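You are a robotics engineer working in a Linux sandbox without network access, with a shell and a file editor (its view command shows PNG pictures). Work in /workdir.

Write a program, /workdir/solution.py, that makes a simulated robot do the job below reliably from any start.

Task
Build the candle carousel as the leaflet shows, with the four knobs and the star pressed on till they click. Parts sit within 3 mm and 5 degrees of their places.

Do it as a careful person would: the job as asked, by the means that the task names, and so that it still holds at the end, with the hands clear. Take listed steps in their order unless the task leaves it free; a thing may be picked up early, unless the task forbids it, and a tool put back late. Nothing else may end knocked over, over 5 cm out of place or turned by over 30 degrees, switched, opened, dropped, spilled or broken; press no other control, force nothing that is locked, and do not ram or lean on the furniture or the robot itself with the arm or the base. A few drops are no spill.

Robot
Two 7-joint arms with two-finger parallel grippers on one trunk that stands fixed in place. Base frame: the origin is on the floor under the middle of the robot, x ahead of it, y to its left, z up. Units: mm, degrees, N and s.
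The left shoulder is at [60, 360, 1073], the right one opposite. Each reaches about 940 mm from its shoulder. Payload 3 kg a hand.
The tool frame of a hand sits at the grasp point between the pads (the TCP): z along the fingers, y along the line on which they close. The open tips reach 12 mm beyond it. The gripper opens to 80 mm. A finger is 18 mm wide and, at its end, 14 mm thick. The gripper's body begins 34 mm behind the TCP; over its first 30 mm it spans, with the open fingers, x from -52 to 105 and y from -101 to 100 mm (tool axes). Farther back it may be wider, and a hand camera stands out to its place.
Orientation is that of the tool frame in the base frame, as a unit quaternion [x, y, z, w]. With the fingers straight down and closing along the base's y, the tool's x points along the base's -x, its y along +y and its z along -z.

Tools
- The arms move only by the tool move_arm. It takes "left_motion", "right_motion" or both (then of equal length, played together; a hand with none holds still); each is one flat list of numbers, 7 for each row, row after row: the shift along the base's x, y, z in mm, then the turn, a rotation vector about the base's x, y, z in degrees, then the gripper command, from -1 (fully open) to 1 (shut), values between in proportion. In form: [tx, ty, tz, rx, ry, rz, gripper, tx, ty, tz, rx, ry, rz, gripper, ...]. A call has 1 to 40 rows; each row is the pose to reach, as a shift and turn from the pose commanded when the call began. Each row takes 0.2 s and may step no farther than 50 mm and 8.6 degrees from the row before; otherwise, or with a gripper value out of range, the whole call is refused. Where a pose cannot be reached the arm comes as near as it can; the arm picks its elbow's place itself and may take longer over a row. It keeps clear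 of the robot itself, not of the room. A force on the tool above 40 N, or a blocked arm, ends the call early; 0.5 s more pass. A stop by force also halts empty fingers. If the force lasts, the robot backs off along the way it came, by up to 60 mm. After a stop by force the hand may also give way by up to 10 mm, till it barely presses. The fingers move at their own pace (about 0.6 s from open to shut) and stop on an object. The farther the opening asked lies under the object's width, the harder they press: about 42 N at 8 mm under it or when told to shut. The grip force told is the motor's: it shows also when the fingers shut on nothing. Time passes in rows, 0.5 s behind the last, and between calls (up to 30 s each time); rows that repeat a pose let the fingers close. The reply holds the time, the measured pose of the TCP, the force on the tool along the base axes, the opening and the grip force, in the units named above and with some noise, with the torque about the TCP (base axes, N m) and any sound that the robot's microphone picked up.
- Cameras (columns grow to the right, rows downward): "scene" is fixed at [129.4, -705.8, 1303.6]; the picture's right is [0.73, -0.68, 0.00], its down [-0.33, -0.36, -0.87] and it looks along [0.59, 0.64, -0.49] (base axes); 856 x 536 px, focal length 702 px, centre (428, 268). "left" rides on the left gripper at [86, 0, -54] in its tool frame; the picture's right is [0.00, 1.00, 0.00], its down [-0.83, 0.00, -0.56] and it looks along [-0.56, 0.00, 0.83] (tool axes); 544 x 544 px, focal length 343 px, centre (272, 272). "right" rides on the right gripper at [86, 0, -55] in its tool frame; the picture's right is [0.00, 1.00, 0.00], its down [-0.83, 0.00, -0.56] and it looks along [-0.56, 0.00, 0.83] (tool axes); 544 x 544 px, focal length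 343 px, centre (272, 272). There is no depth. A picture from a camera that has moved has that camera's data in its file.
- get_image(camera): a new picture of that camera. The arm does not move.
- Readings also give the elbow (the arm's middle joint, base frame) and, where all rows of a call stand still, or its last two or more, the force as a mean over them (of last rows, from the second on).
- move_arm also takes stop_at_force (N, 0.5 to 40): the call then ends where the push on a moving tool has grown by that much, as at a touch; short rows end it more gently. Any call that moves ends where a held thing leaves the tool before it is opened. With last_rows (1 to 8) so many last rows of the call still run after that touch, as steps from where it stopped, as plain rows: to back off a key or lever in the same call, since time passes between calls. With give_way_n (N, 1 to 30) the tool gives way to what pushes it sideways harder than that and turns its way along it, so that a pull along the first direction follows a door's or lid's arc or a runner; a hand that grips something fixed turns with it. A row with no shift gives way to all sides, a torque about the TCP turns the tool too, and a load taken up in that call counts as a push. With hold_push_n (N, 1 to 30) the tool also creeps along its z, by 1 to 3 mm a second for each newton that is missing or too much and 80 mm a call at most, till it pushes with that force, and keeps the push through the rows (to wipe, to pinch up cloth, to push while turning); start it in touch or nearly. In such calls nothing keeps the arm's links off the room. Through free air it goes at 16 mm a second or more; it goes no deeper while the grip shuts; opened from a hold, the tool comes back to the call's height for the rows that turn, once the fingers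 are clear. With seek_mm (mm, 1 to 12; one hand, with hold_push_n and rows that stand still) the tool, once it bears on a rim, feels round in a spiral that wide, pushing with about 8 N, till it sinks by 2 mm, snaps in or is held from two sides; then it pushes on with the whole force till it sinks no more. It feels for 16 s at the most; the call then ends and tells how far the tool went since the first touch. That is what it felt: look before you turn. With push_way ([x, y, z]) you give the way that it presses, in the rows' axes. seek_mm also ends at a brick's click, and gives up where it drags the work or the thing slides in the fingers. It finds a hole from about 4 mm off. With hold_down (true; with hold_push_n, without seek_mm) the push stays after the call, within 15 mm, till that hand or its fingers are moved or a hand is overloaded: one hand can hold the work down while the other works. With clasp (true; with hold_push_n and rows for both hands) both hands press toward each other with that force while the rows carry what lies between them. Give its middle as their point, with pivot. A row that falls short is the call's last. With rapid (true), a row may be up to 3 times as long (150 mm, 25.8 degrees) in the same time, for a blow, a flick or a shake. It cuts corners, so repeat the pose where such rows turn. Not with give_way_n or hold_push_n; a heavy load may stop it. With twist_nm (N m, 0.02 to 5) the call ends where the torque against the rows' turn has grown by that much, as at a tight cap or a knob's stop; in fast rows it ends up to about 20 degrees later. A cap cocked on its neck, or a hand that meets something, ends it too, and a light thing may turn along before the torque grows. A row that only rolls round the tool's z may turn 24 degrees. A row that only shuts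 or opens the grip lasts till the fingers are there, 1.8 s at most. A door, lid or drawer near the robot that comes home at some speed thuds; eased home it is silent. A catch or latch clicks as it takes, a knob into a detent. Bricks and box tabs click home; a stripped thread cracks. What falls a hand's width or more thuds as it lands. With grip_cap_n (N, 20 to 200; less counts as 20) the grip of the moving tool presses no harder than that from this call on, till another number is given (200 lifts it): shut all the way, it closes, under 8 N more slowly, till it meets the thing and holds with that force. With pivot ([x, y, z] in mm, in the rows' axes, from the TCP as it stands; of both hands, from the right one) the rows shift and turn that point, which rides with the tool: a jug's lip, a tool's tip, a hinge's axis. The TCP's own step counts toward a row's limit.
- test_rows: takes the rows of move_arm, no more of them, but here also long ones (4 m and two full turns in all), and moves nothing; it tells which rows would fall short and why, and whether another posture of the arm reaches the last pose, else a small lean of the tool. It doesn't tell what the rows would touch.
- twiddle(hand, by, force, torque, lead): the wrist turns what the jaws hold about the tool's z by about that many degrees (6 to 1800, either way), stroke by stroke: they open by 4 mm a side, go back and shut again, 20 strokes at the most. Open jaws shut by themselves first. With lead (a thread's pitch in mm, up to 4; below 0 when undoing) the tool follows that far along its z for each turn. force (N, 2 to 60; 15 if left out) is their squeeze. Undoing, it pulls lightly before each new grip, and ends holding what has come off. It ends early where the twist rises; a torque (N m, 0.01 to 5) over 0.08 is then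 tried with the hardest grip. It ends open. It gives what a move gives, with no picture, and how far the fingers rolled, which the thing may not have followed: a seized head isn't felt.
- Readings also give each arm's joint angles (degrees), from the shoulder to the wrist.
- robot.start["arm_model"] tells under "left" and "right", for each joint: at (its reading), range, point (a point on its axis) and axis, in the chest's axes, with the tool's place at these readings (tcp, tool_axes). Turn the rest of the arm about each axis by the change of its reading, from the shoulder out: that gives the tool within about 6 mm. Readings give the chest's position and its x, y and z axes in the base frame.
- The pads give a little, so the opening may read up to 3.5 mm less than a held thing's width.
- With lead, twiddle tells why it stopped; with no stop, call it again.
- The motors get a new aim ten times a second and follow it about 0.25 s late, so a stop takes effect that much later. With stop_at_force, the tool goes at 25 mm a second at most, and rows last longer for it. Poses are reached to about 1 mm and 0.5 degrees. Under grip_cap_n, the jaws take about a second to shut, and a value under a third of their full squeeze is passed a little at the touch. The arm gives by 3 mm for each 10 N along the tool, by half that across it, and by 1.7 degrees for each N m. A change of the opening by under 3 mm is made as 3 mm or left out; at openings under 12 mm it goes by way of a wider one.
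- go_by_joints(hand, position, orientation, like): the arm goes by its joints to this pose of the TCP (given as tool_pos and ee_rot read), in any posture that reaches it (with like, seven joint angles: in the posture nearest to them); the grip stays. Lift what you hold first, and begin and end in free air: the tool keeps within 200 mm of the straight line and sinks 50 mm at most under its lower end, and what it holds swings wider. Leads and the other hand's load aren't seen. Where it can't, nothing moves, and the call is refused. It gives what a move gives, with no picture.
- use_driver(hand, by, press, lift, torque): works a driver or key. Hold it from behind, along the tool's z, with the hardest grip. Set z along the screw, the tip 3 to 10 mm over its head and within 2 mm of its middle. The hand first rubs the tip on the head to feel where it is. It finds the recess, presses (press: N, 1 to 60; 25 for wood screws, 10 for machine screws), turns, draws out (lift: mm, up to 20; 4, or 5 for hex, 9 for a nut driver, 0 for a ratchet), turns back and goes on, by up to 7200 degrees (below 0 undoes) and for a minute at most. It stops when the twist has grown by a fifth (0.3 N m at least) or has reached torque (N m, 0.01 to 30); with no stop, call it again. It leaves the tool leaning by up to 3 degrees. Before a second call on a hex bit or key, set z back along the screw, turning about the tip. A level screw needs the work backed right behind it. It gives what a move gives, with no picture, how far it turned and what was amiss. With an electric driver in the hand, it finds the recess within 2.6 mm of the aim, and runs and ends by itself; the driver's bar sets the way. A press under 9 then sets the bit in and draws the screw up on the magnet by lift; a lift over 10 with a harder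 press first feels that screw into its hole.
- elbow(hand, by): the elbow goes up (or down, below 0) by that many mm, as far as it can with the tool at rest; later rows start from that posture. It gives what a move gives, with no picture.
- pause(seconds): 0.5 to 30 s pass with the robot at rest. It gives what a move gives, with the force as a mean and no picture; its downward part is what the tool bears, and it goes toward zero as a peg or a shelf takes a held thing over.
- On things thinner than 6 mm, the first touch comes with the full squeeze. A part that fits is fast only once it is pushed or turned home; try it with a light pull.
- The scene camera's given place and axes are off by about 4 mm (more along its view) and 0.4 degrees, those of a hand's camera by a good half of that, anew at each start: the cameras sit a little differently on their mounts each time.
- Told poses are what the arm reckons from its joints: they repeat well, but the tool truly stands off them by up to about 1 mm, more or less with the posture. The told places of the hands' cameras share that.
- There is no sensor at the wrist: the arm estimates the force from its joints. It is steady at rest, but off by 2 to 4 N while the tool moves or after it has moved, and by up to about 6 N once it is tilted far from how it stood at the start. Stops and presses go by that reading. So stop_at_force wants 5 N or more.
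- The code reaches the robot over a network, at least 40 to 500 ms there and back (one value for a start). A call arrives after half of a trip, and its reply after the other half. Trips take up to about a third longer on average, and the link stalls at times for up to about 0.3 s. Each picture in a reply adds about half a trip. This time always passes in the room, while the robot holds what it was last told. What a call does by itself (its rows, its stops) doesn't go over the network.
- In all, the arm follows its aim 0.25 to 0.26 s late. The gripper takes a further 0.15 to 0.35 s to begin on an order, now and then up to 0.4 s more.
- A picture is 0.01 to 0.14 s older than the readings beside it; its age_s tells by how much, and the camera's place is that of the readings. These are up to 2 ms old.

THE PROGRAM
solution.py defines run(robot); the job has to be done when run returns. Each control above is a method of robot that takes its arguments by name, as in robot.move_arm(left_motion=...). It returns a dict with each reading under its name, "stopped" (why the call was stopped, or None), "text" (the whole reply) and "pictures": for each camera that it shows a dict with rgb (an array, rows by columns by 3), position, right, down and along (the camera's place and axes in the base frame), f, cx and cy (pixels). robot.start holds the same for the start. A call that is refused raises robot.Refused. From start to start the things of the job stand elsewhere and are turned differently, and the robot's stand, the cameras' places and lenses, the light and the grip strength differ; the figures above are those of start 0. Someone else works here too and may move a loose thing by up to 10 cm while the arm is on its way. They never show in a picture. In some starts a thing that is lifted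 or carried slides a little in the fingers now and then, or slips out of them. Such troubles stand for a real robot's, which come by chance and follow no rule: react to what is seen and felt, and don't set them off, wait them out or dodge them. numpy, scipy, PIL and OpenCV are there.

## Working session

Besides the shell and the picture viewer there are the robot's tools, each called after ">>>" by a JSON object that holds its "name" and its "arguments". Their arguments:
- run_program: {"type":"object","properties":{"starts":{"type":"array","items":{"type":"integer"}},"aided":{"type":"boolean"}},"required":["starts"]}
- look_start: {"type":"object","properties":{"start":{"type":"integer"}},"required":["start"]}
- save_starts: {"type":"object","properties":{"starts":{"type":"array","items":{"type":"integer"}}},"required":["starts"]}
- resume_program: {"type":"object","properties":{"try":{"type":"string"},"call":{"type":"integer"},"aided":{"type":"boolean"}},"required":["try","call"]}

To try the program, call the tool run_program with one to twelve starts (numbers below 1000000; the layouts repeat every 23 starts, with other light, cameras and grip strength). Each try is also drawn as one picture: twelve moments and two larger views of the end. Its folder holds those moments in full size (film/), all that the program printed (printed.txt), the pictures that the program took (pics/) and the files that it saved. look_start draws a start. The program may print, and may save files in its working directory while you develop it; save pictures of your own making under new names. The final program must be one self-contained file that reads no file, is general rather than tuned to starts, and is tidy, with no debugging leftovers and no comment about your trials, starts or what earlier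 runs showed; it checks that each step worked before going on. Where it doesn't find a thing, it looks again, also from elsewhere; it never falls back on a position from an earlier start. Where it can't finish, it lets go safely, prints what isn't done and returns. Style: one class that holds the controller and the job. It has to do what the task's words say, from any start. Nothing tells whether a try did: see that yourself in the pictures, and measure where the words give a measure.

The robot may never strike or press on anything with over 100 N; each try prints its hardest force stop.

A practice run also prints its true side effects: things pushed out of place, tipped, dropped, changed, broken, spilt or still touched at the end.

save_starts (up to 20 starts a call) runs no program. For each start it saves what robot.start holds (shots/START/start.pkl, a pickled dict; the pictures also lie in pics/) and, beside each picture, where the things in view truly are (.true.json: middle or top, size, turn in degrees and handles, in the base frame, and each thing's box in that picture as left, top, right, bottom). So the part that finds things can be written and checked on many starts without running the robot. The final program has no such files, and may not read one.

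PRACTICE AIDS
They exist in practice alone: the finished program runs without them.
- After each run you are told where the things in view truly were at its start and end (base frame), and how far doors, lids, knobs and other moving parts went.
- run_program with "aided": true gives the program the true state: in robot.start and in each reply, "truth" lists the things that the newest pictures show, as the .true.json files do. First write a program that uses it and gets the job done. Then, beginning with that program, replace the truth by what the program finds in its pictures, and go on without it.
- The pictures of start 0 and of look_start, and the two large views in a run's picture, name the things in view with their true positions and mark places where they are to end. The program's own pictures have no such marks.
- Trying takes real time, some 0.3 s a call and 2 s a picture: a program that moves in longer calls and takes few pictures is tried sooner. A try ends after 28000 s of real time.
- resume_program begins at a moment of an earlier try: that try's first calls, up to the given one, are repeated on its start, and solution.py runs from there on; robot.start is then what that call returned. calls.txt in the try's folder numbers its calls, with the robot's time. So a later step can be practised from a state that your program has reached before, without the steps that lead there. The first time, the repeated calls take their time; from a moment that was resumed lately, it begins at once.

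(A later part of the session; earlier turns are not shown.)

```bash
cd /workdir && ls && wc -l src/*.py lib.py && cat build.py && cat stub.py
```

```text
__pycache__
ana.py
arm.py
build.py
cam.py
dev.py
ds.py
dv.py
e.py
e1.py
e2.py
e3.py
e4.py
e5.py
e6.py
e7.py
ed.py
exp.json
exp2.py
exp_arm.py
exp_drop.py
exp_last.py
exp_star.py
harness.py
lg.sh
lib.py
maxh.txt
mont.py
pics
pk.py
prm.py
raw.py
rawlib.py
rect.py
resume.json
runs
shots
solution.py
solution_dev.py
src
src_ctx10
src_ctx11
src_ctx2
src_ctx3
src_ctx4
src_ctx5
src_ctx6
src_ctx7
src_ctx8
src_ctx9
start0
stub.py
summ.sh
sv.py
t1.py
t10.py
t11.py
t12.py
t13.py
t14.py
t2.py
t20.py
t21.py
t22.py
t23.py
t24.py
t25.py
t26.py
t27.py
t28.py
t29.py
t3.py
t30.py
t31.py
t32.py
t33.py
t34.py
t35.py
t36.py
t37.py
t38.py
t4.py
t40.py
t41.py
t42.py
t43.py
t44.py
t45.py
t46.py
t47.py
t48.py
t49.py
t5.py
t50.py
t51.py
t52.py
t53.py
t54.py
t55.py
t6.py
t60.py
t61.py
t62.py
t63.py
t64.py
t65.py
t66.py
t67.py
t7.py
t70.py
t71.py
t72.py
t73.py
t74.py
t75.py
t76.py
t77.py
t78.py
t79.py
t8.py
t80.py
t81.py
t82.py
t83.py
t84.py
t85.py
t86.py
t9.py
t90.py
t91.py
t92.py
t93.py
t94.py
tab.py
v
    83 src/a_head.py
   145 src/b_shapes.py
   180 src/c_parts.py
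   172 src/d_vision.py
   263 src/e_search.py
   370 src/f_room.py
   732 src/g_job.py
  1945 lib.py
  3890 total
import glob
def text(skip=()): return ''.join(open(f).read() for f in sorted(glob.glob('/workdir/src/*.py')) if not any(k in f for k in skip))
if __name__=='__main__':
    t=text(); open('/workdir/lib.py','w').write(t)
import sys; sys.path.insert(0,'/workdir')
from harness import run
```

```bash
cd /workdir && sed -n 1,520p src/g_job.py
```

```text
# ---------------------------------------------------------------- the controller and the job

SEARCH_ORDER = ("turntable", "fan", "brace", "spindle", "pillar", "candle", "tree", "star", "knob")
SURVEYS = ([(570, 460, 0), (720, 460, -15), (720, 260, 0), (570, 260, 0), (570, 60, 10), (720, 60, 0)],
           [(540, 520, -35), (660, 560, -60), (700, 340, -50), (560, 180, 40), (690, 150, 50), (600, -20, 30)])
SEEN, SURE = 0.28, 0.45
REST_JOINTS = [0, -25, 0, 147, 0, 58, 0]


def among(thing, things):
    return any(thing is other for other in things)


class Carousel:
    """Finds the parts and puts them together with both arms."""

    def __init__(self, robot):
        self.robot, self.reading = robot, robot.start
        self.hands = [self.make_hand("left", 1), self.make_hand("right", -1)]
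        self.shoulders = [hand.shoulder for hand in self.hands]
        self.things, self.holders, self.doubted, self.tried = [], [], [], []
        self.ground = Record(floor=np.full(MAP_SIZE[::-1], TABLE, np.float32), leaflet=None)
        self.base_in_reach, self.unchecked, self.snapped, self.early_moves, self.misses = False, [], False, 0, 0

    def make_hand(self, name, side):
        start = self.robot.start
        hand = Record(name=name, side=side, opening=80.0, held=None, mount=None, balance=None,
                      rest=pose((450, 450 * side, 1050)) @ DOWN,
                      shoulder=np.add(start["chest position"], start["arm_model"][name]["point"][0]))
        hand.camera_offset = start["pictures"][name]["position"] - (self.tool(hand) @ CAMERA)[:3, 3]
        return hand

    # ------------------------------------------------------------ what stands where

    def all_of(self, kind):
        return [thing for thing in self.things if thing.kind == kind]

    def base(self):
        if not self.all_of("base"):
            raise RuntimeError("the base cannot be found")
        return self.all_of("base")[0]

    def seated(self, kind):
        return [thing for thing in self.all_of(kind) if thing.seat is not None]

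    def placed(self, *without):
        return [(PARTS[thing.kind].shape, thing.pose) for thing in self.things if not among(thing, without)]

    def heights(self, *without):
        return height_map(self.ground.floor, self.placed(*without) + self.holders)

    def footing(self):
        """The heights on which a loose part may come to rest."""
        return height_map(self.ground.floor, [(PARTS[thing.kind].shape, thing.pose) for thing in self.assembly()])

    def seat_pose(self, kind, seat):
        return (self.seated("turntable")[0] if kind == "tree" else self.base()).pose @ PARTS[kind].seats[seat]

    def free_seats(self, kind):
        taken = [thing.seat for thing in self.seated(kind)]
        return [seat for seat in range(len(PARTS[kind].seats)) if seat not in taken]

    def carry_along(self, things, change):
        for thing in things:
            thing.pose = change @ thing.pose

    def assembly(self):
        return [thing for thing in self.things if thing.seat is not None]

    def exposed(self):
        """The seated parts that can still fall or be knocked out of their seats."""
        return [] if self.seated("brace") else self.seated("tree") + self.seated("candle") + self.seated("pillar")

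    def forget(self, thing):
        self.things = [other for other in self.things if other is not thing]

    def foreseen(self, kind, base_pose):
        """The job as it will stand when the turn of a kind of part has come."""
        later, earlier = copy(self), list(PARTS)[:list(PARTS).index(kind)]
        later.things = [Record(kind="base", pose=base_pose, seat=0)]
        later.things += [thing for thing in self.things if thing.kind not in earlier]
        for name in earlier[1:]:
            later.things += [Record(kind=name, pose=later.seat_pose(name, seat), seat=seat) for seat in later.free_seats(name)]
        return later

    def doubt(self, thing, why):
        """Gives up a step because of a part, which then has to be found anew."""
        self.doubted.append(thing)
        raise RuntimeError(f"the {thing.kind} {why}")

    # ------------------------------------------------------------ moving

    def tool(self, hand):
        return pose(self.reading[hand.name + "_tool_pos"], Rotation.from_quat(self.reading[hand.name + "_ee_rot"]).as_matrix())

    def width(self, hand):
        return self.reading[hand.name + "_grip_width"]

    def off(self, hand, goal):
        return length(self.tool(hand)[:3, 3] - goal[:3, 3])

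    def listen(self, reply):
        self.snapped |= any(sound in reply.get("heard", "") for sound in ("snap", "click"))

    def follow(self, hand, tools, **guard):
        """Plays tool poses as rows. Tells whether it got through them without being stopped."""
        while tools:
            start, rows = self.tool(hand), []
            tools = between(start, tools[0], 45, 7.5) + tools[1:]
            for tool in tools[:40]:
                turn = turn_of(tool[:3, :3] @ start[:3, :3].T)
                if length(turn) > 100:
                    break
                rows += [*(tool[:3, 3] - start[:3, 3]), *turn, 1 - hand.opening / 40]
            self.reading = self.robot.move_arm(**{hand.name + "_motion": [float(value) for value in rows]}, **guard)
            self.listen(self.reading)
            if hand.held and (self.width(hand) < 0.8 or "left the tool" in (self.reading["stopped"] or "")):
                kind, hand.held = hand.held.kind, None
                raise RuntimeError(f"the {kind} slipped out of the hand")
            if self.reading["stopped"]:
                return False
            tools = tools[len(rows) // 7:]
        return True

    def slide(self, hand, goal, step=20.0, **guard):
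        return self.follow(hand, between(self.tool(hand), goal, step, step / 3) + [goal], **guard)

    def feel_to(self, hand, goal, slow_from=12.0, force=7.0):
        """Goes to a pose, slowly at the end, and stops at a touch. Tells whether it touched nothing."""
        way = between(self.tool(hand), goal, 1.25, 1.0)
        quick = max(len(way) - int(slow_from / 1.25), 0)
        return self.follow(hand, way[3:quick:4] + way[quick:] + [goal], stop_at_force=force)

    def rise(self, hand, height, step=12.0):
        self.slide(hand, shifted(self.tool(hand), height * UP), step)

    def set_opening(self, hand, opening):
        hand.opening = opening
        self.follow(hand, [self.tool(hand)] * 3)

    def bulk(self, hand):
        """Points on the hand and on what it holds, in the tool frame, with room for that to slide down."""
        points = hand_points(int(max(hand.opening, self.width(hand))))
        if not hand.held:
            return points
        skin = apply(hand.held.pose, PARTS[hand.held.kind].shape.skin)
        return np.vstack([points, skin, skin + (0, 0, 16)])

    def elbow_swing(self, hand):
        return abs(self.reading[hand.name + "_joint angles"][2])

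    def transit(self, hand, goal):
        """Goes over everything to where the way down to a pose begins. Tells whether the arm got there."""
        way = route(hand.shoulder, self.heights(), self.tool(hand), goal, self.bulk(hand))
        if not self.follow(hand, way + way[-1:]):
            raise RuntimeError(f"the {hand.name} arm was stopped on its way")
        return self.off(hand, way[-1]) < 4 and length(turn_of(inverse(way[-1]) @ self.tool(hand))) < 3

    def park(self, hand):
        """Takes a hand out of the way, in a plain posture: over many moves an arm wanders to where its joints run out."""
        there = self.off(hand, hand.rest) < 20 or self.transit(hand, hand.rest)
        if not there or self.elbow_swing(hand) > 20:
            self.reading = self.robot.go_by_joints(hand=hand.name, position=hand.rest[:3, 3].tolist(),
                                                   orientation=[0, 1, 0, 0], like=REST_JOINTS)

    def travel(self, hand, goal):
        """A transit for which the other hand first makes room. If it falls short, it is made anew from rest."""
        self.park(self.hands[1] if hand is self.hands[0] else self.hands[0])
        if not self.transit(hand, goal):
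            self.park(hand)
            if not self.transit(hand, goal):
                raise RuntimeError(f"the {hand.name} arm did not reach its pose")
        if self.elbow_swing(hand) > 40:
            self.reading = self.robot.elbow(hand=hand.name, by=300)

    # ------------------------------------------------------------ looking

    def picture(self, hand):
        reply = self.robot.get_image(camera=hand.name)
        self.listen(reply)
        return reply["pictures"][hand.name]

    def view_of(self, hand, picture):
        tool = shifted(told_pose(picture), -hand.camera_offset) @ inverse(CAMERA)
        view = make_view(picture, tool @ hand.mount, tool, self.width(hand))
        if hand.balance:
            add_colours(view, hand.balance)
        return view

    def look(self, hand):
        return self.view_of(hand, self.picture(hand))

    def survey(self, stations):
        """Views of the whole table. The first ones also give each camera's mount and colour cast."""
        views = []
        for hand in self.hands:
            hand.opening, pictures = 80.0, []
            for x, y, azimuth in stations:
                self.travel(hand, pose((x, hand.side * y + 30, 990)) @ hand_turn(hand.side * azimuth, 0))
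                pictures.append(self.picture(hand))
            if hand.mount is None:
                hand.mount = camera_mount(pictures)
                hand.balance = colour_balance([self.view_of(hand, picture) for picture in pictures])
            views += [self.view_of(hand, picture) for picture in pictures]
        return views

    def take_stock(self):
        """Checks the parts that are known and finds the others, with a second round of views if some are missing."""
        views, known = [], [thing for thing in self.things if thing.seat is None and not among(thing, self.doubted)]
        for stations in SURVEYS:
            views += self.survey(stations)
            self.ground, self.things = read_table(views, self.ground), self.assembly()
            self.find_base(views)
            self.things += known
            for thing in self.exposed() + known:
                if among(thing, self.doubted) or not self.still_there(thing, views):
                    self.forget(thing)
                    self.unchecked += [thing] * (thing.seat is not None)
            for thing in self.unchecked:
                if thing.seat in self.free_seats(thing.kind):
                    thing.pose = self.seat_pose(thing.kind, thing.seat)
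                    self.check_seat(thing)
            for kind in SEARCH_ORDER:
                self.add_found(kind, views)
            if all(len(self.all_of(kind)) >= len(PARTS[kind].seats) for kind in PARTS):
                break
        if not self.holders:
            self.holders = [(PARTS[thing.kind].holder, pose(thing.pose[:3, 3])) for thing in self.things
                            if PARTS[thing.kind].holder and thing.seat is None and thing.pose[2, 2] > 0.9]

    def still_there(self, thing, views):
        """Whether the views show a part where it was, or hide that place. A single view has to be clearer."""
        middle = apply(thing.pose, PARTS[thing.kind].shape.middle)
        result = measure(thing.kind, thing.pose, best_views(views, middle, 4), beside(self.placed(thing), middle))
        share, seen = (0.22, 60) if len(views) > 1 else (0.16, 120)
        return result.share > share or result.seen < seen

    def review(self, view):
        """Gives up the step if a view shows that a part has left the seat that it was in."""
        for thing in self.exposed():
            if not (among(thing, self.doubted) or self.still_there(thing, [view])):
                self.doubt(thing, "has left its seat")

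    def find_base(self, views):
        """Finds the base, and with it whatever has been put on it."""
        starts = [where for _, where in search("base", (0,), views, (), *SEARCH_BOX, 2)]
        last, load, results = self.base().pose if self.things else np.eye(4), self.placed()[1:], []
        for start in starts + [last] * bool(self.things):
            start = max(start @ turns_about(4), key=lambda turned: turned[:3, 0] @ last[:3, 0])
            others = [(shape, start @ inverse(last) @ where) for shape, where in load]
            results.append(measure("base", start, best_views(views, start[:3, 3], 4), others))
        best = max(results, key=lambda result: result.score, default=None)
        if best and best.share > 0.22:
            self.things = self.things or [Record(kind="base", pose=last, seat=0)]
            self.carry_along(self.things, best.pose @ inverse(last))

    def add_found(self, kind, views):
        """Parts that come in holders are looked for upright first."""
        this = PARTS[kind]
        for tilts in dict.fromkeys([(0,) if this.holder else this.tilts, this.tilts]):
            lacking = len(this.seats) - len(self.all_of(kind))
            if lacking > 0:
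                found = find(kind, tilts, views, self.placed(), self.ground, self.footing(), lacking)
                found.sort(key=lambda result: sum(length((result.pose - thing.pose)[:3, 3]) < 20 for thing in self.doubted)
                           - result.trust)
                self.things += [Record(kind=kind, pose=result.pose, seat=None) for result in found[:lacking]]

    def look_at(self, point):
        """Two close views of a point, by the hand that gets them best."""
        top, views = self.heights(), []
        options = [(outlooks(hand.shoulder, top, point), hand) for hand in self.hands]
        best, hand = min(options, key=lambda option: option[0].cost)
        hand.opening = 80.0
        for tool in sorted(best.tools, key=lambda tool: self.off(hand, tool)):
            self.travel(hand, tool)
            views.append(self.look(hand))
        return views

    def search_carousel(self, kind):
        """Looks all round the carousel for a part that has fallen onto it and may lie askew there."""
        place, views = self.base().pose[:3, 3], []
        for arm, azimuth in ((0, -20), (0, -110), (1, 70), (1, 160)):
            self.hands[arm].opening = 80.0
            self.travel(self.hands[arm], pose(place + 110 * UP) @ hand_turn(azimuth, 0) @ pose((60, 0, -165)))
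            views.append(self.look(self.hands[arm]))
        found = find_fallen(kind, views, self.placed(), self.ground, self.footing(), place)
        self.things += [Record(kind=kind, pose=result.pose, seat=None) for result in found[:1]]

    def inspect(self, thing):
        """Measures a loose part from close by. Where the views leave doubt, they are searched around its place."""
        kind, this, floor = thing.kind, PARTS[thing.kind], self.footing()
        for _ in range(3):
            middle = apply(thing.pose, this.shape.middle)
            views, others = self.look_at(middle), self.placed(thing)
            result = measure_closely(kind, thing.pose, views, others, floor)
            if result.share < SURE and thing.seat is None:
                box = box_around(middle, 110 if result.share < SEEN else 35, max(middle[2], SEARCH_BOX[1, 2]))
                found = [measure_closely(kind, option.pose, views, others, floor) for option
                         in find(kind, this.tilts, views, others, self.ground, floor, 1, box)[:1] if option.trust > 0.9]
                result = max([result] + found, key=lambda option: option.share)
            if result.share < SEEN:
                break
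            where = rested(kind, result.pose, floor) if this.topples or abs(result.pose[2, 2]) < 0.5 else result.pose
            self.carry_along(self.assembly() if kind == "base" else [thing], where @ inverse(thing.pose))
            if length(apply(where, this.shape.middle) - middle) < 30:
                return
        self.doubt(thing, "is not where it was")

    def measure_held(self, hand, view, bumped=False):
        """Corrects where the held part sits between the pads, and tells whether it was seen there. One view shows
        a swing poorly, so only a much better fit counts as one, unless the part has bumped into something."""
        held, this = hand.held, PARTS[hand.held.kind]
        across, results = view.tool[:3, 1], []
        steady = (0.8, 0.3, 2.5, 0.3, 1.5) if held.move.style.lying else (0.3, 0.3, 2.5, 0.3, 0.4)
        for slid, swung in product((0, 5, 10, 15, 21), (0, -12, 12, -24, 24)):
            start = shifted(view.tool @ pose(turn=(0, swung, 0)) @ held.pose, -slid * UP)
            axes = np.column_stack([unit(np.cross(across, start[:3, 2])), across, start[:3, 2]])
            slack = (*((1.5, 0.3, 2.5, 0.5, 4) if swung else steady), 3 if this.period else 0.01)
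            result = fit(this.shape, start, [view], slack, (), (7, 4, 2, 1.0), apply(inverse(start), view.tool[:3, 3]), axes)
            handicap = 0.05 * bool(slid) + (0.08 if bumped else 0.18) * bool(swung)
            results.append((result.score - handicap * result.seen, result))
        result = max(results, key=lambda pair: pair[0])[1]
        if result.share > SEEN:
            held.pose = inverse(view.tool) @ result.pose
            view.blockers.append((this.shape, result.pose))
        return result.share > SEEN

    def gauge_upright(self, hand):
        """Notes where the camera sees a gripped part that still stands upright, so that it can tell a lean later."""
        view, held = self.look(hand), hand.held
        across = unit(view.tool[:3, 1] * (1, 1, 0))
        result = fit(PARTS[held.kind].shape, set_upright(view.tool @ held.pose), [view], (1, 1, 1, 0.5, 0.01, 0.01),
                     self.placed() + self.holders, axes=np.column_stack([np.cross(across, UP), across, UP]))
        if result.share > SEEN:
            held.pose = inverse(view.tool) @ result.pose

    def overhang(self, hand, seat):
        """By how much a part that is in its seat, and still held, leans over at the height of the pads."""
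        view, held = self.look(hand), hand.held
        start, pads = view.tool @ held.pose, inverse(held.pose)[:3, 3]
        result = max((fit(PARTS[held.kind].shape, shifted(start, slid * UP), [view], (0.05, 0.05, 2.5, 3, 3, 0.01),
                          self.placed(), (7, 4, 2, 1.0), pads) for slid in (0, seat[2, 3] - start[2, 3])),
                     key=lambda option: option.score)
        return result.pose[:3, 2] * (1, 1, 0) * (pads[2] - 12) * (result.share > SEEN)

    def follow_base(self, view):
        """Follows the base, and all that is on it, if a view shows it shifted a little."""
        base, shape, others = self.base(), PARTS["base"].shape, self.placed(self.base())
        rough = max((fit(shape, level(base.pose, yaw), [view], (5, 5, 0.02, 0.01, 0.01, 5), others, (reach, 5, 2.5))
                     for yaw, reach in ((0, 5), (0, 16), (-5, 12), (5, 12))), key=lambda option: option.score)
        result = fit(shape, rough.pose, [view], (3, 3, 3, 0.01, 0.01, 2), others, (6, 3, 1.8, 1.0))
        if result.share > SEEN:
            self.carry_along(self.assembly(), level(result.pose) @ inverse(base.pose))
        return result.share > SEEN or result.seen < 300

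    def shift_of(self, group, frame, views):
        """Whether views show a group of seated parts, and how it is shifted and turned about the spindle."""
        spins = group[0].kind in ("turntable", "fan")
        shape = make_shape(*[moved(piece, inverse(frame) @ thing.pose)
                             for thing in group for piece in PARTS[thing.kind].shape.pieces])
        result = max((fit(shape, frame @ standing((0, 0, 0), yaw), views, (0.8, 0.8, 0.5, 0.5, 0.5, 6 if spins else 0.7),
                          self.placed(*group), pivot=(0, 0, 0)) for yaw in (range(-27, 28, 9) if spins else (0,))),
                     key=lambda option: option.score)
        return result.share > SEEN, result.pose @ inverse(frame) if result.share > SEEN else np.eye(4)

    def follow_turntable(self, views):
        group = self.seated("turntable") + self.seated("tree")
        self.carry_along(group, self.shift_of(group, group[0].pose, views)[1])

    def measure_seat(self, kind, seat, view):
        """The seat's pose as its host shows it. A flat view does not tell how far off the host is."""
        base_seen, host_seen, shift = self.follow_base(view), False, np.eye(4)
        if kind == "tree":
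            self.follow_turntable([view])
        hosts, expected = self.seated(PARTS[kind].host), self.seat_pose(kind, seat)
        if hosts[0].kind not in ("base", "turntable"):
            host_seen, shift = self.shift_of(hosts, hosts[0].pose if len(hosts) == 1 else self.base().pose, [view])
        if not (base_seen or host_seen):
            raise RuntimeError("the base is not where it was")
        seen, sight = shift @ expected, unit(expected[:3, 3] - view.pose[:3, 3])
        return seen if sight[2] < -0.5 else shifted(seen, sight * (sight @ (expected - seen)[:3, 3]))

    def stands_at(self, thing, views):
        """How far above its seat the views show a part, or None if it is not there. Its turn is taken from them."""
        if thing.kind == "tree":
            self.follow_turntable(views)
        this, others = PARTS[thing.kind], self.placed(thing)
        starts = [(height, 0) for height in np.arange(0, min(this.entry, 21), 4)]
        starts += [(0, yaw) for yaw in range(12, this.period if this.yaws > 4 else 0, 12)]
        results = []
        for height, yaw in starts:
            result = fit(this.shape, thing.pose @ standing(height * UP, yaw), views,
                         (2, 2, 2, 1.5, 1.5, 8 if this.period else 0.01), others, (7, 4, 2, 1.0))
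            results.append((result.score - (0.03 * result.seen if height else 0), result))
        result = max(results, key=lambda pair: pair[0])[1]
        error = inverse(thing.pose) @ result.pose
        if result.share < SEEN or length(error[:2, 3]) > 6 or angle(error[:3, 2], UP) > 7:
            return None
        thing.pose = thing.pose @ standing((0, 0, 0), heading(error[:3, 0]))
        return error[2, 3]

    # ------------------------------------------------------------ taking and placing

    def pick(self, thing, move):
        """Takes a part, after a last look from right above it. For a lying part the fingers feel for the floor."""
        hand, shape = self.hands[move.arm], PARTS[thing.kind].shape
        hand.opening, grasp = move.style.opening, move.start @ move.style.grasp
        self.travel(hand, shifted(grasp, 20 * UP))
        centre = apply(inverse(thing.pose), grasp[:3, 3])
        result = fit(shape, thing.pose, [self.look(hand)], (1, 1, 0.1, 0.3, 0.3, 0.3), self.placed(thing), pivot=centre)
        shift = apply(result.pose, centre) - grasp[:3, 3]
        if result.seen > 80 and (result.share < SEEN * 0.7 or length(shift) > 6):
            self.doubt(thing, "has been moved")
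        if result.share > SEEN:
            grasp = shifted(grasp, grasp[:3, 1] * (shift @ grasp[:3, 1]))
        self.misses += 1
        self.feel_to(hand, shifted(grasp, -4 * move.style.lying * UP), force=6)
        if self.short_of(hand, grasp) > move.style.spare:
            self.doubt(thing, "cannot be got at")
        self.set_opening(hand, 0.0)
        if not -2.6 < self.width(hand) - move.style.width < 2.5:
            self.doubt(thing, "did not come between the fingers")
        self.misses = 0
        self.forget(thing)
        where = inverse(shifted(grasp, self.short_of(hand, grasp) * UP)) @ grasp @ inverse(move.style.grasp)
        hand.held = Record(kind=thing.kind, pose=where, move=move)
        if PARTS[thing.kind].rocks and not move.style.lying:
            self.gauge_upright(hand)
        return hand

    def let_go(self, hand):
        """Opens the fingers and tells where that leaves the part."""
        held, hand.held = hand.held, None
        where = self.tool(hand) @ held.pose
        self.set_opening(hand, held.move.style.opening)
        return where

    def set_down(self, hand, goal):
        kind = hand.held.kind
        self.travel(hand, shifted(goal @ inverse(hand.held.pose), 10 * UP))
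        self.measure_held(hand, self.look(hand))
        self.feel_to(hand, shifted(goal @ inverse(hand.held.pose), -1.0 * UP), force=6.0)
        where = self.let_go(hand)
        self.things.append(Record(kind=kind, pose=set_upright(where) if angle(where[:3, 2], UP) < 25 else where, seat=None))
        self.rise(hand, 40)

    def tool_for(self, hand, seat_pose, like):
        """The tool pose that puts the held part on a seat, turned about as in the pose like."""
        yaws = PARTS[hand.held.kind].yaws
        yaw = heading((inverse(seat_pose) @ like @ hand.held.pose)[:3, 0])
        return seat_pose @ standing((0, 0, 0), yaw if yaws > 4 else round(yaw / 90) * 90) @ inverse(hand.held.pose)

    def short_of(self, hand, tool):
        return self.tool(hand)[2, 3] - tool[2, 3]

    def push(self, hand, *forces):
        """Pushes straight down with each force in turn, unless the part has snapped in."""
        for force in forces:
            if not self.snapped:
                bearing = max(self.reading[hand.name + "_force"][2], 0)
                self.feel_to(hand, shifted(self.tool(hand), -(force + 10) * UP), slow_from=50, force=max(force - bearing, 5))

    def enter(self, hand, tool):
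        """Lowers the held part onto its seat, feels round for the hole if need be, and pushes it home. A knob or star
        that was taken lying would swing in the fingers, so it is only set on, and is tried nearer and farther."""
        this = PARTS[hand.held.kind]
        caught = 16 if hand.held.kind == "brace" else this.entry - 4.5
        gingerly = this.clicks and hand.held.move.style.lying
        for farther in (0, 2.2, -2.2) if gingerly else (0,):
            aim = shifted(tool, farther * unit(np.cross(tool[:3, 1], UP)))
            self.feel_to(hand, shifted(aim, (this.entry + 7) * UP), slow_from=0)
            self.feel_to(hand, shifted(aim, -4 * UP), slow_from=min(this.entry + 12, 45))
            if self.short_of(hand, aim) > min(caught, 9.5) and not (self.snapped or gingerly):
                self.follow(hand, [self.tool(hand)] * 2, hold_push_n=12, push_way=[0, 0, -1], seek_mm=4)
            if self.short_of(hand, aim) < caught:
                self.push(hand, *(() if gingerly else this.pushes))
                return True
            self.rise(hand, 18)
        return False

    def insert(self, hand, move):
        """Puts the held part on its seat, with a new look at both before each try. The last tries aim a little aside."""
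        kind, this = hand.held.kind, PARTS[hand.held.kind]
        tool = move.goal @ inverse(hand.held.pose)
        self.travel(hand, shifted(tool, (this.entry + 28) * UP))
        for attempt in range(5):
            self.feel_to(hand, shifted(tool, (this.entry + (16 if attempt else 28)) * UP), slow_from=0)
            view = self.look(hand)
            if not self.measure_held(hand, view, bumped=attempt > 0):
                raise RuntimeError(f"the {kind} has turned in the hand")
            tool = self.tool_for(hand, self.measure_seat(kind, move.seat, view), tool)
            self.review(view)
            if side_room(room_over(self.heights()), spread([tool], hand_points(move.style.opening)))[0] < 0:
                raise RuntimeError(f"the {kind} has slid too far in the hand")
            if self.enter(hand, shifted(tool, 1.5 * (attempt > 1) * toward(120 * attempt))):
                return
        raise RuntimeError(f"the {kind} does not go on")

    def straighten(self, hand, seat):
        """Moves the hand sideways until the part that it holds in a seat stands upright."""
        for _ in range(4):
            overhang = self.overhang(hand, seat)
            if length(overhang) < 1:
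                return
            self.follow(hand, [shifted(self.tool(hand), -overhang)] * 4)

    def seat_part(self, hand, move):
        """Brings the held part home and makes sure that it is."""
        thing = Record(kind=hand.held.kind, pose=move.goal, seat=move.seat, home=False)
        self.unchecked.append(thing)
        self.snapped = False
        self.insert(hand, move)
        seat = self.seat_pose(thing.kind, thing.seat)
        if PARTS[thing.kind].rocks:
            self.straighten(hand, seat)
        thing.pose = seat @ standing((0, 0, 0), heading((inverse(seat) @ self.let_go(hand))[:3, 0]))
        self.rise(hand, 45)
        view, expected, thing.home = self.look(hand), self.base().pose, self.snapped
```

```bash
cd /workdir && sed -n 520,740p src/g_job.py
```

```text
        view, expected, thing.home = self.look(hand), self.base().pose, self.snapped
        self.follow_base(view)
        self.carry_along([thing], self.base().pose @ inverse(expected))
        if not self.check_seat(thing, [view]):
            raise RuntimeError(f"the {thing.kind} is not in its seat")
        self.review(view)

    def check_seat(self, thing, views=()):
        """Whether a part is in the seat that it was brought to. It is home once it has clicked or, if it has no
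        catch, once it is seen to be down. Till then it gets up to two pushes."""
        this = PARTS[thing.kind]
        self.things.append(thing)
        for pushes in range(3):
            height = self.stands_at(thing, views) if views and not pushes else None
            if height is None or height > 2.5:
                height = self.stands_at(thing, self.look_at(apply(thing.pose, this.shape.middle)))
            if height is None:
                self.forget(thing)
                return False
            thing.home = thing.home if this.clicks else height < 2.5
            if this.lying and not thing.home and pushes < 2:
                thing.home = self.press_on_top(thing, height)
            if thing.home:
                break
        self.unchecked = [other for other in self.unchecked if (other.kind, other.seat) != (thing.kind, thing.seat)]
        return True

    def press_on_top(self, thing, height):
        """Presses a part into its seat with the tips of the shut fingers. Tells whether it clicked."""
        this = PARTS[thing.kind]
        top = apply(thing.pose, (this.shape.skin[:, 2].max() + max(height, 0)) * UP)
        tools = np.array([pose(top) @ hand_turn(azimuth, tilt) @ pose((0, 0, -12))
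                          for azimuth, tilt in product(range(0, 360, 15), (0, 10, 20))])
        cost = effort(self.shoulders, room_over(self.heights(thing)), tools, 0)
        arm, best = np.unravel_index(cost.argmin(), cost.shape)
        hand, self.snapped = self.hands[arm], False
        if cost.min() < np.inf:
            hand.opening = 0.0
            self.travel(hand, shifted(tools[best], 15 * UP))
            self.feel_to(hand, shifted(tools[best], -6 * UP), slow_from=20)
            self.push(hand, *this.pushes)
            self.rise(hand, 25)
        return self.snapped

    # ------------------------------------------------------------ the job

    def spots_for(self, thing, top):
        """Free places to set a part down, outside the lane of the base."""
        base, bare = self.base().pose[:3, 3], self.ground.bare & (top == self.ground.floor)
        bare[cells(base - (0, 125, 0))[0]:cells(base + (0, 125, 0))[0]] = False
        return free_spots(bare, top, PARTS[thing.kind].shape.radius * 0.6, thing.pose[:2, 3], (620, base[1]))

    def plan_for(self, thing, later=None):
        top, goals = self.heights(thing), (later or self).seat_goals(thing.kind)
        return plan(thing.kind, thing.pose, goals, self.spots_for(thing, top), self.shoulders, room_over(top, self.tried),
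                    later and room_over(later.heights(thing)))

    def seat_goals(self, kind):
        """Goals in the free seats. Those behind the others, as seen from the arm, are cheaper."""
        shoulder = self.shoulders[0 if kind == "tree" else 1]
        away = {seat: length(self.seat_pose(kind, seat)[:2, 3] - shoulder[:2]) for seat in self.free_seats(kind)}
        return [(self.seat_pose(kind, seat) @ turn, (max(away.values()) - away[seat]) / 20, seat)
                for seat in away for turn in turns_about(PARTS[kind].yaws)]

    def shove(self, thing):
        """Pushes a part that the fingers cannot get round into the open. Tells whether there was a way to."""
        push = plan_shove(thing.kind, thing.pose, self.ground.table, self.shoulders,
                          room_over(self.heights(thing), self.tried))
        if push.cost == np.inf:
            return False
        hand = self.hands[push.arm]
        hand.opening, self.misses = 0.0, 0
        self.tried.append(push.tool)
        self.travel(hand, shifted(push.tool, 20 * UP))
        if self.feel_to(hand, push.tool, force=6):
            self.feel_to(hand, shifted(push.tool, push.shift), slow_from=50, force=8)
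            thing.pose = shifted(thing.pose, 0.8 * (self.tool(hand) - push.tool)[:3, 3] * (1, 1, 0))
        self.rise(hand, 30)
        return True

    def move_on(self, thing, later=None):
        """Brings a part into its seat, or a step nearer to it. Tells whether there was a way to.
        A lying part that the fingers have missed three times is first pushed to lie otherwise."""
        if self.misses > 2 and thing.pose[2, 2] < 0.7 and self.shove(thing):
            return True
        move = self.plan_for(thing, later)
        if move.cost == np.inf:
            return self.shove(thing)
        self.tried.append(move.start @ move.style.grasp)
        hand = self.pick(thing, move)
        self.tried.append(move.goal @ move.style.grasp)
        self.rise(hand, 22, 5.0)
        if move.seat is None:
            self.set_down(hand, move.goal)
        else:
            self.seat_part(hand, move)
            self.tried = []
        return True

    def advance(self, kind):
        """Goes on with the part of a kind that is the easiest to put in place."""
        if len(self.all_of(kind)) == len(self.seated(kind)):
            self.search_carousel(kind)
        loose = [thing for thing in self.all_of(kind) if thing.seat is None]
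        if not loose:
            raise RuntimeError(f"a {kind} cannot be found")
        if len(loose) > 1:
            loose.sort(key=lambda thing: self.plan_for(thing).cost)
        self.inspect(loose[0])
        if not self.move_on(loose[0]):
            raise RuntimeError(f"there is no way to take the {kind}")

    def hemmed_in(self, thing, later):
        """Whether a part, turned a little either way, would later be much harder to get at than it is now."""
        turned = [standing(thing.pose[:3, 3], yaw) @ pose(turn=thing.pose[:3, :3]) for yaw in (-10, 0, 10)]
        now = access(thing.kind, [thing.pose], self.shoulders, room_over(self.heights(thing)))[0]
        return access(thing.kind, turned, self.shoulders, room_over(later.heights(thing))).max() >= max(now + 3, 9)

    def bring_out(self):
        """Moves a knob or the star now if the grown carousel would be in the way of it. Tells whether it did."""
        for thing in [thing for thing in self.things if PARTS[thing.kind].clicks and self.early_moves < 6]:
            later = self.foreseen(thing.kind, self.base().pose)
            if self.hemmed_in(thing, later):
                self.inspect(thing)
                if self.hemmed_in(thing, later) and self.move_on(thing, later):
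                    self.early_moves += 1
                    return True
        return False

    def working_place(self):
        """A place for the base near the table's front edge and clear of the mats."""
        place = self.base().pose[:3, 3]
        rows, columns = np.nonzero(depth_in(self.ground.table & (self.ground.floor == TABLE)) > 107)
        options = np.vstack([place_of(rows, columns), place[:2]])
        cost = abs(options[:, 0] - 640) + abs(options[:, 1] - place[1]) * 2
        return np.r_[options[cost.argmin()], place[2]]

    def clear_lane(self, goal):
        """Sets aside the parts that lie on the base or in its way."""
        lane = np.linspace(self.base().pose[:2, 3], goal[:2], 12)
        for thing in [thing for thing in self.things if PARTS[thing.kind].topples]:
            points = apply(thing.pose, PARTS[thing.kind].shape.skin)
            gaps = np.linalg.norm(points[:, None, :2] - lane, axis=2).min(0)
            if gaps[0] < 95 or gaps.min() < min(107, gaps[0] - 1):
                self.inspect(thing)
                self.move_on(thing, self.foreseen(thing.kind, pose(goal, self.base().pose[:3, :3])))

    def draw_base_near(self):
        """Slides the base toward the table's front edge, so that both arms reach all round it."""
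        base, goal = self.base(), self.working_place()
        self.clear_lane(goal)
        if length(goal - base.pose[:3, 3]) > 15:
            self.inspect(base)
            goals = [(pose(goal, base.pose[:3, :3]) @ turn, 0, 0) for turn in turns_about(4)]
            move = best_moves("base", [base.pose], goals, self.shoulders, room_over(self.heights(base)))[0]
            if move.cost < np.inf:
                hand = self.pick(base, move)
                self.rise(hand, 1.5)
                self.feel_to(hand, shifted(self.tool(hand), (goal - base.pose[:3, 3]) * (1, 1, 0)), force=12)
                self.feel_to(hand, shifted(self.tool(hand), -2 * UP))
                where = self.let_go(hand)
                base.pose = level(where)
                self.things.insert(0, base)
                self.rise(hand, 30)
        self.inspect(base)
        self.base_in_reach = True

    def free_hands(self):
        """Puts back what a hand still holds, and opens fingers that are shut."""
        for hand in self.hands:
            if hand.held:
                self.set_down(hand, hand.held.move.start)
            elif hand.opening == 0:
                self.set_opening(hand, min(self.width(hand) + 12, 80))
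                self.rise(hand, 30)

    def unfinished(self):
        return [kind for kind in PARTS if self.free_seats(kind)]

    def next_step(self, in_doubt):
        if in_doubt:
            self.free_hands()
            self.take_stock()
        if not self.base_in_reach:
            self.draw_base_near()
        for kind in self.unfinished()[:1]:
            if kind != "pillar" or self.seated(kind) or not self.bring_out():
                self.advance(kind)

    def attempt(self, step, *arguments):
        """Runs a step and tells whether it got through."""
        try:
            step(*arguments)
        except (RuntimeError, ValueError, self.robot.Refused) as hitch:
            print("Hitch:", hitch)
            return False
        return True

    def build(self):
        """Works through the leaflet. After a hitch it takes stock again; it gives up where many tries bring nothing."""
        tries, went_well = np.zeros(1 + sum(len(this.seats) for this in PARTS.values()), int), False
        while self.unfinished() and tries[len(self.assembly())] < 12:
            tries[len(self.assembly())] += 1
            went_well = self.attempt(self.next_step, not went_well)
        self.attempt(self.free_hands)
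        for hand in self.hands:
            self.attempt(self.park, hand)
        undone = self.unfinished() + [f"{thing.kind} (not quite home)" for thing in self.assembly()[1:] if not thing.home]
        print("Not done: " + ", ".join(undone) if undone else "The carousel is built.")


def run(robot):
    Carousel(robot).build()
```

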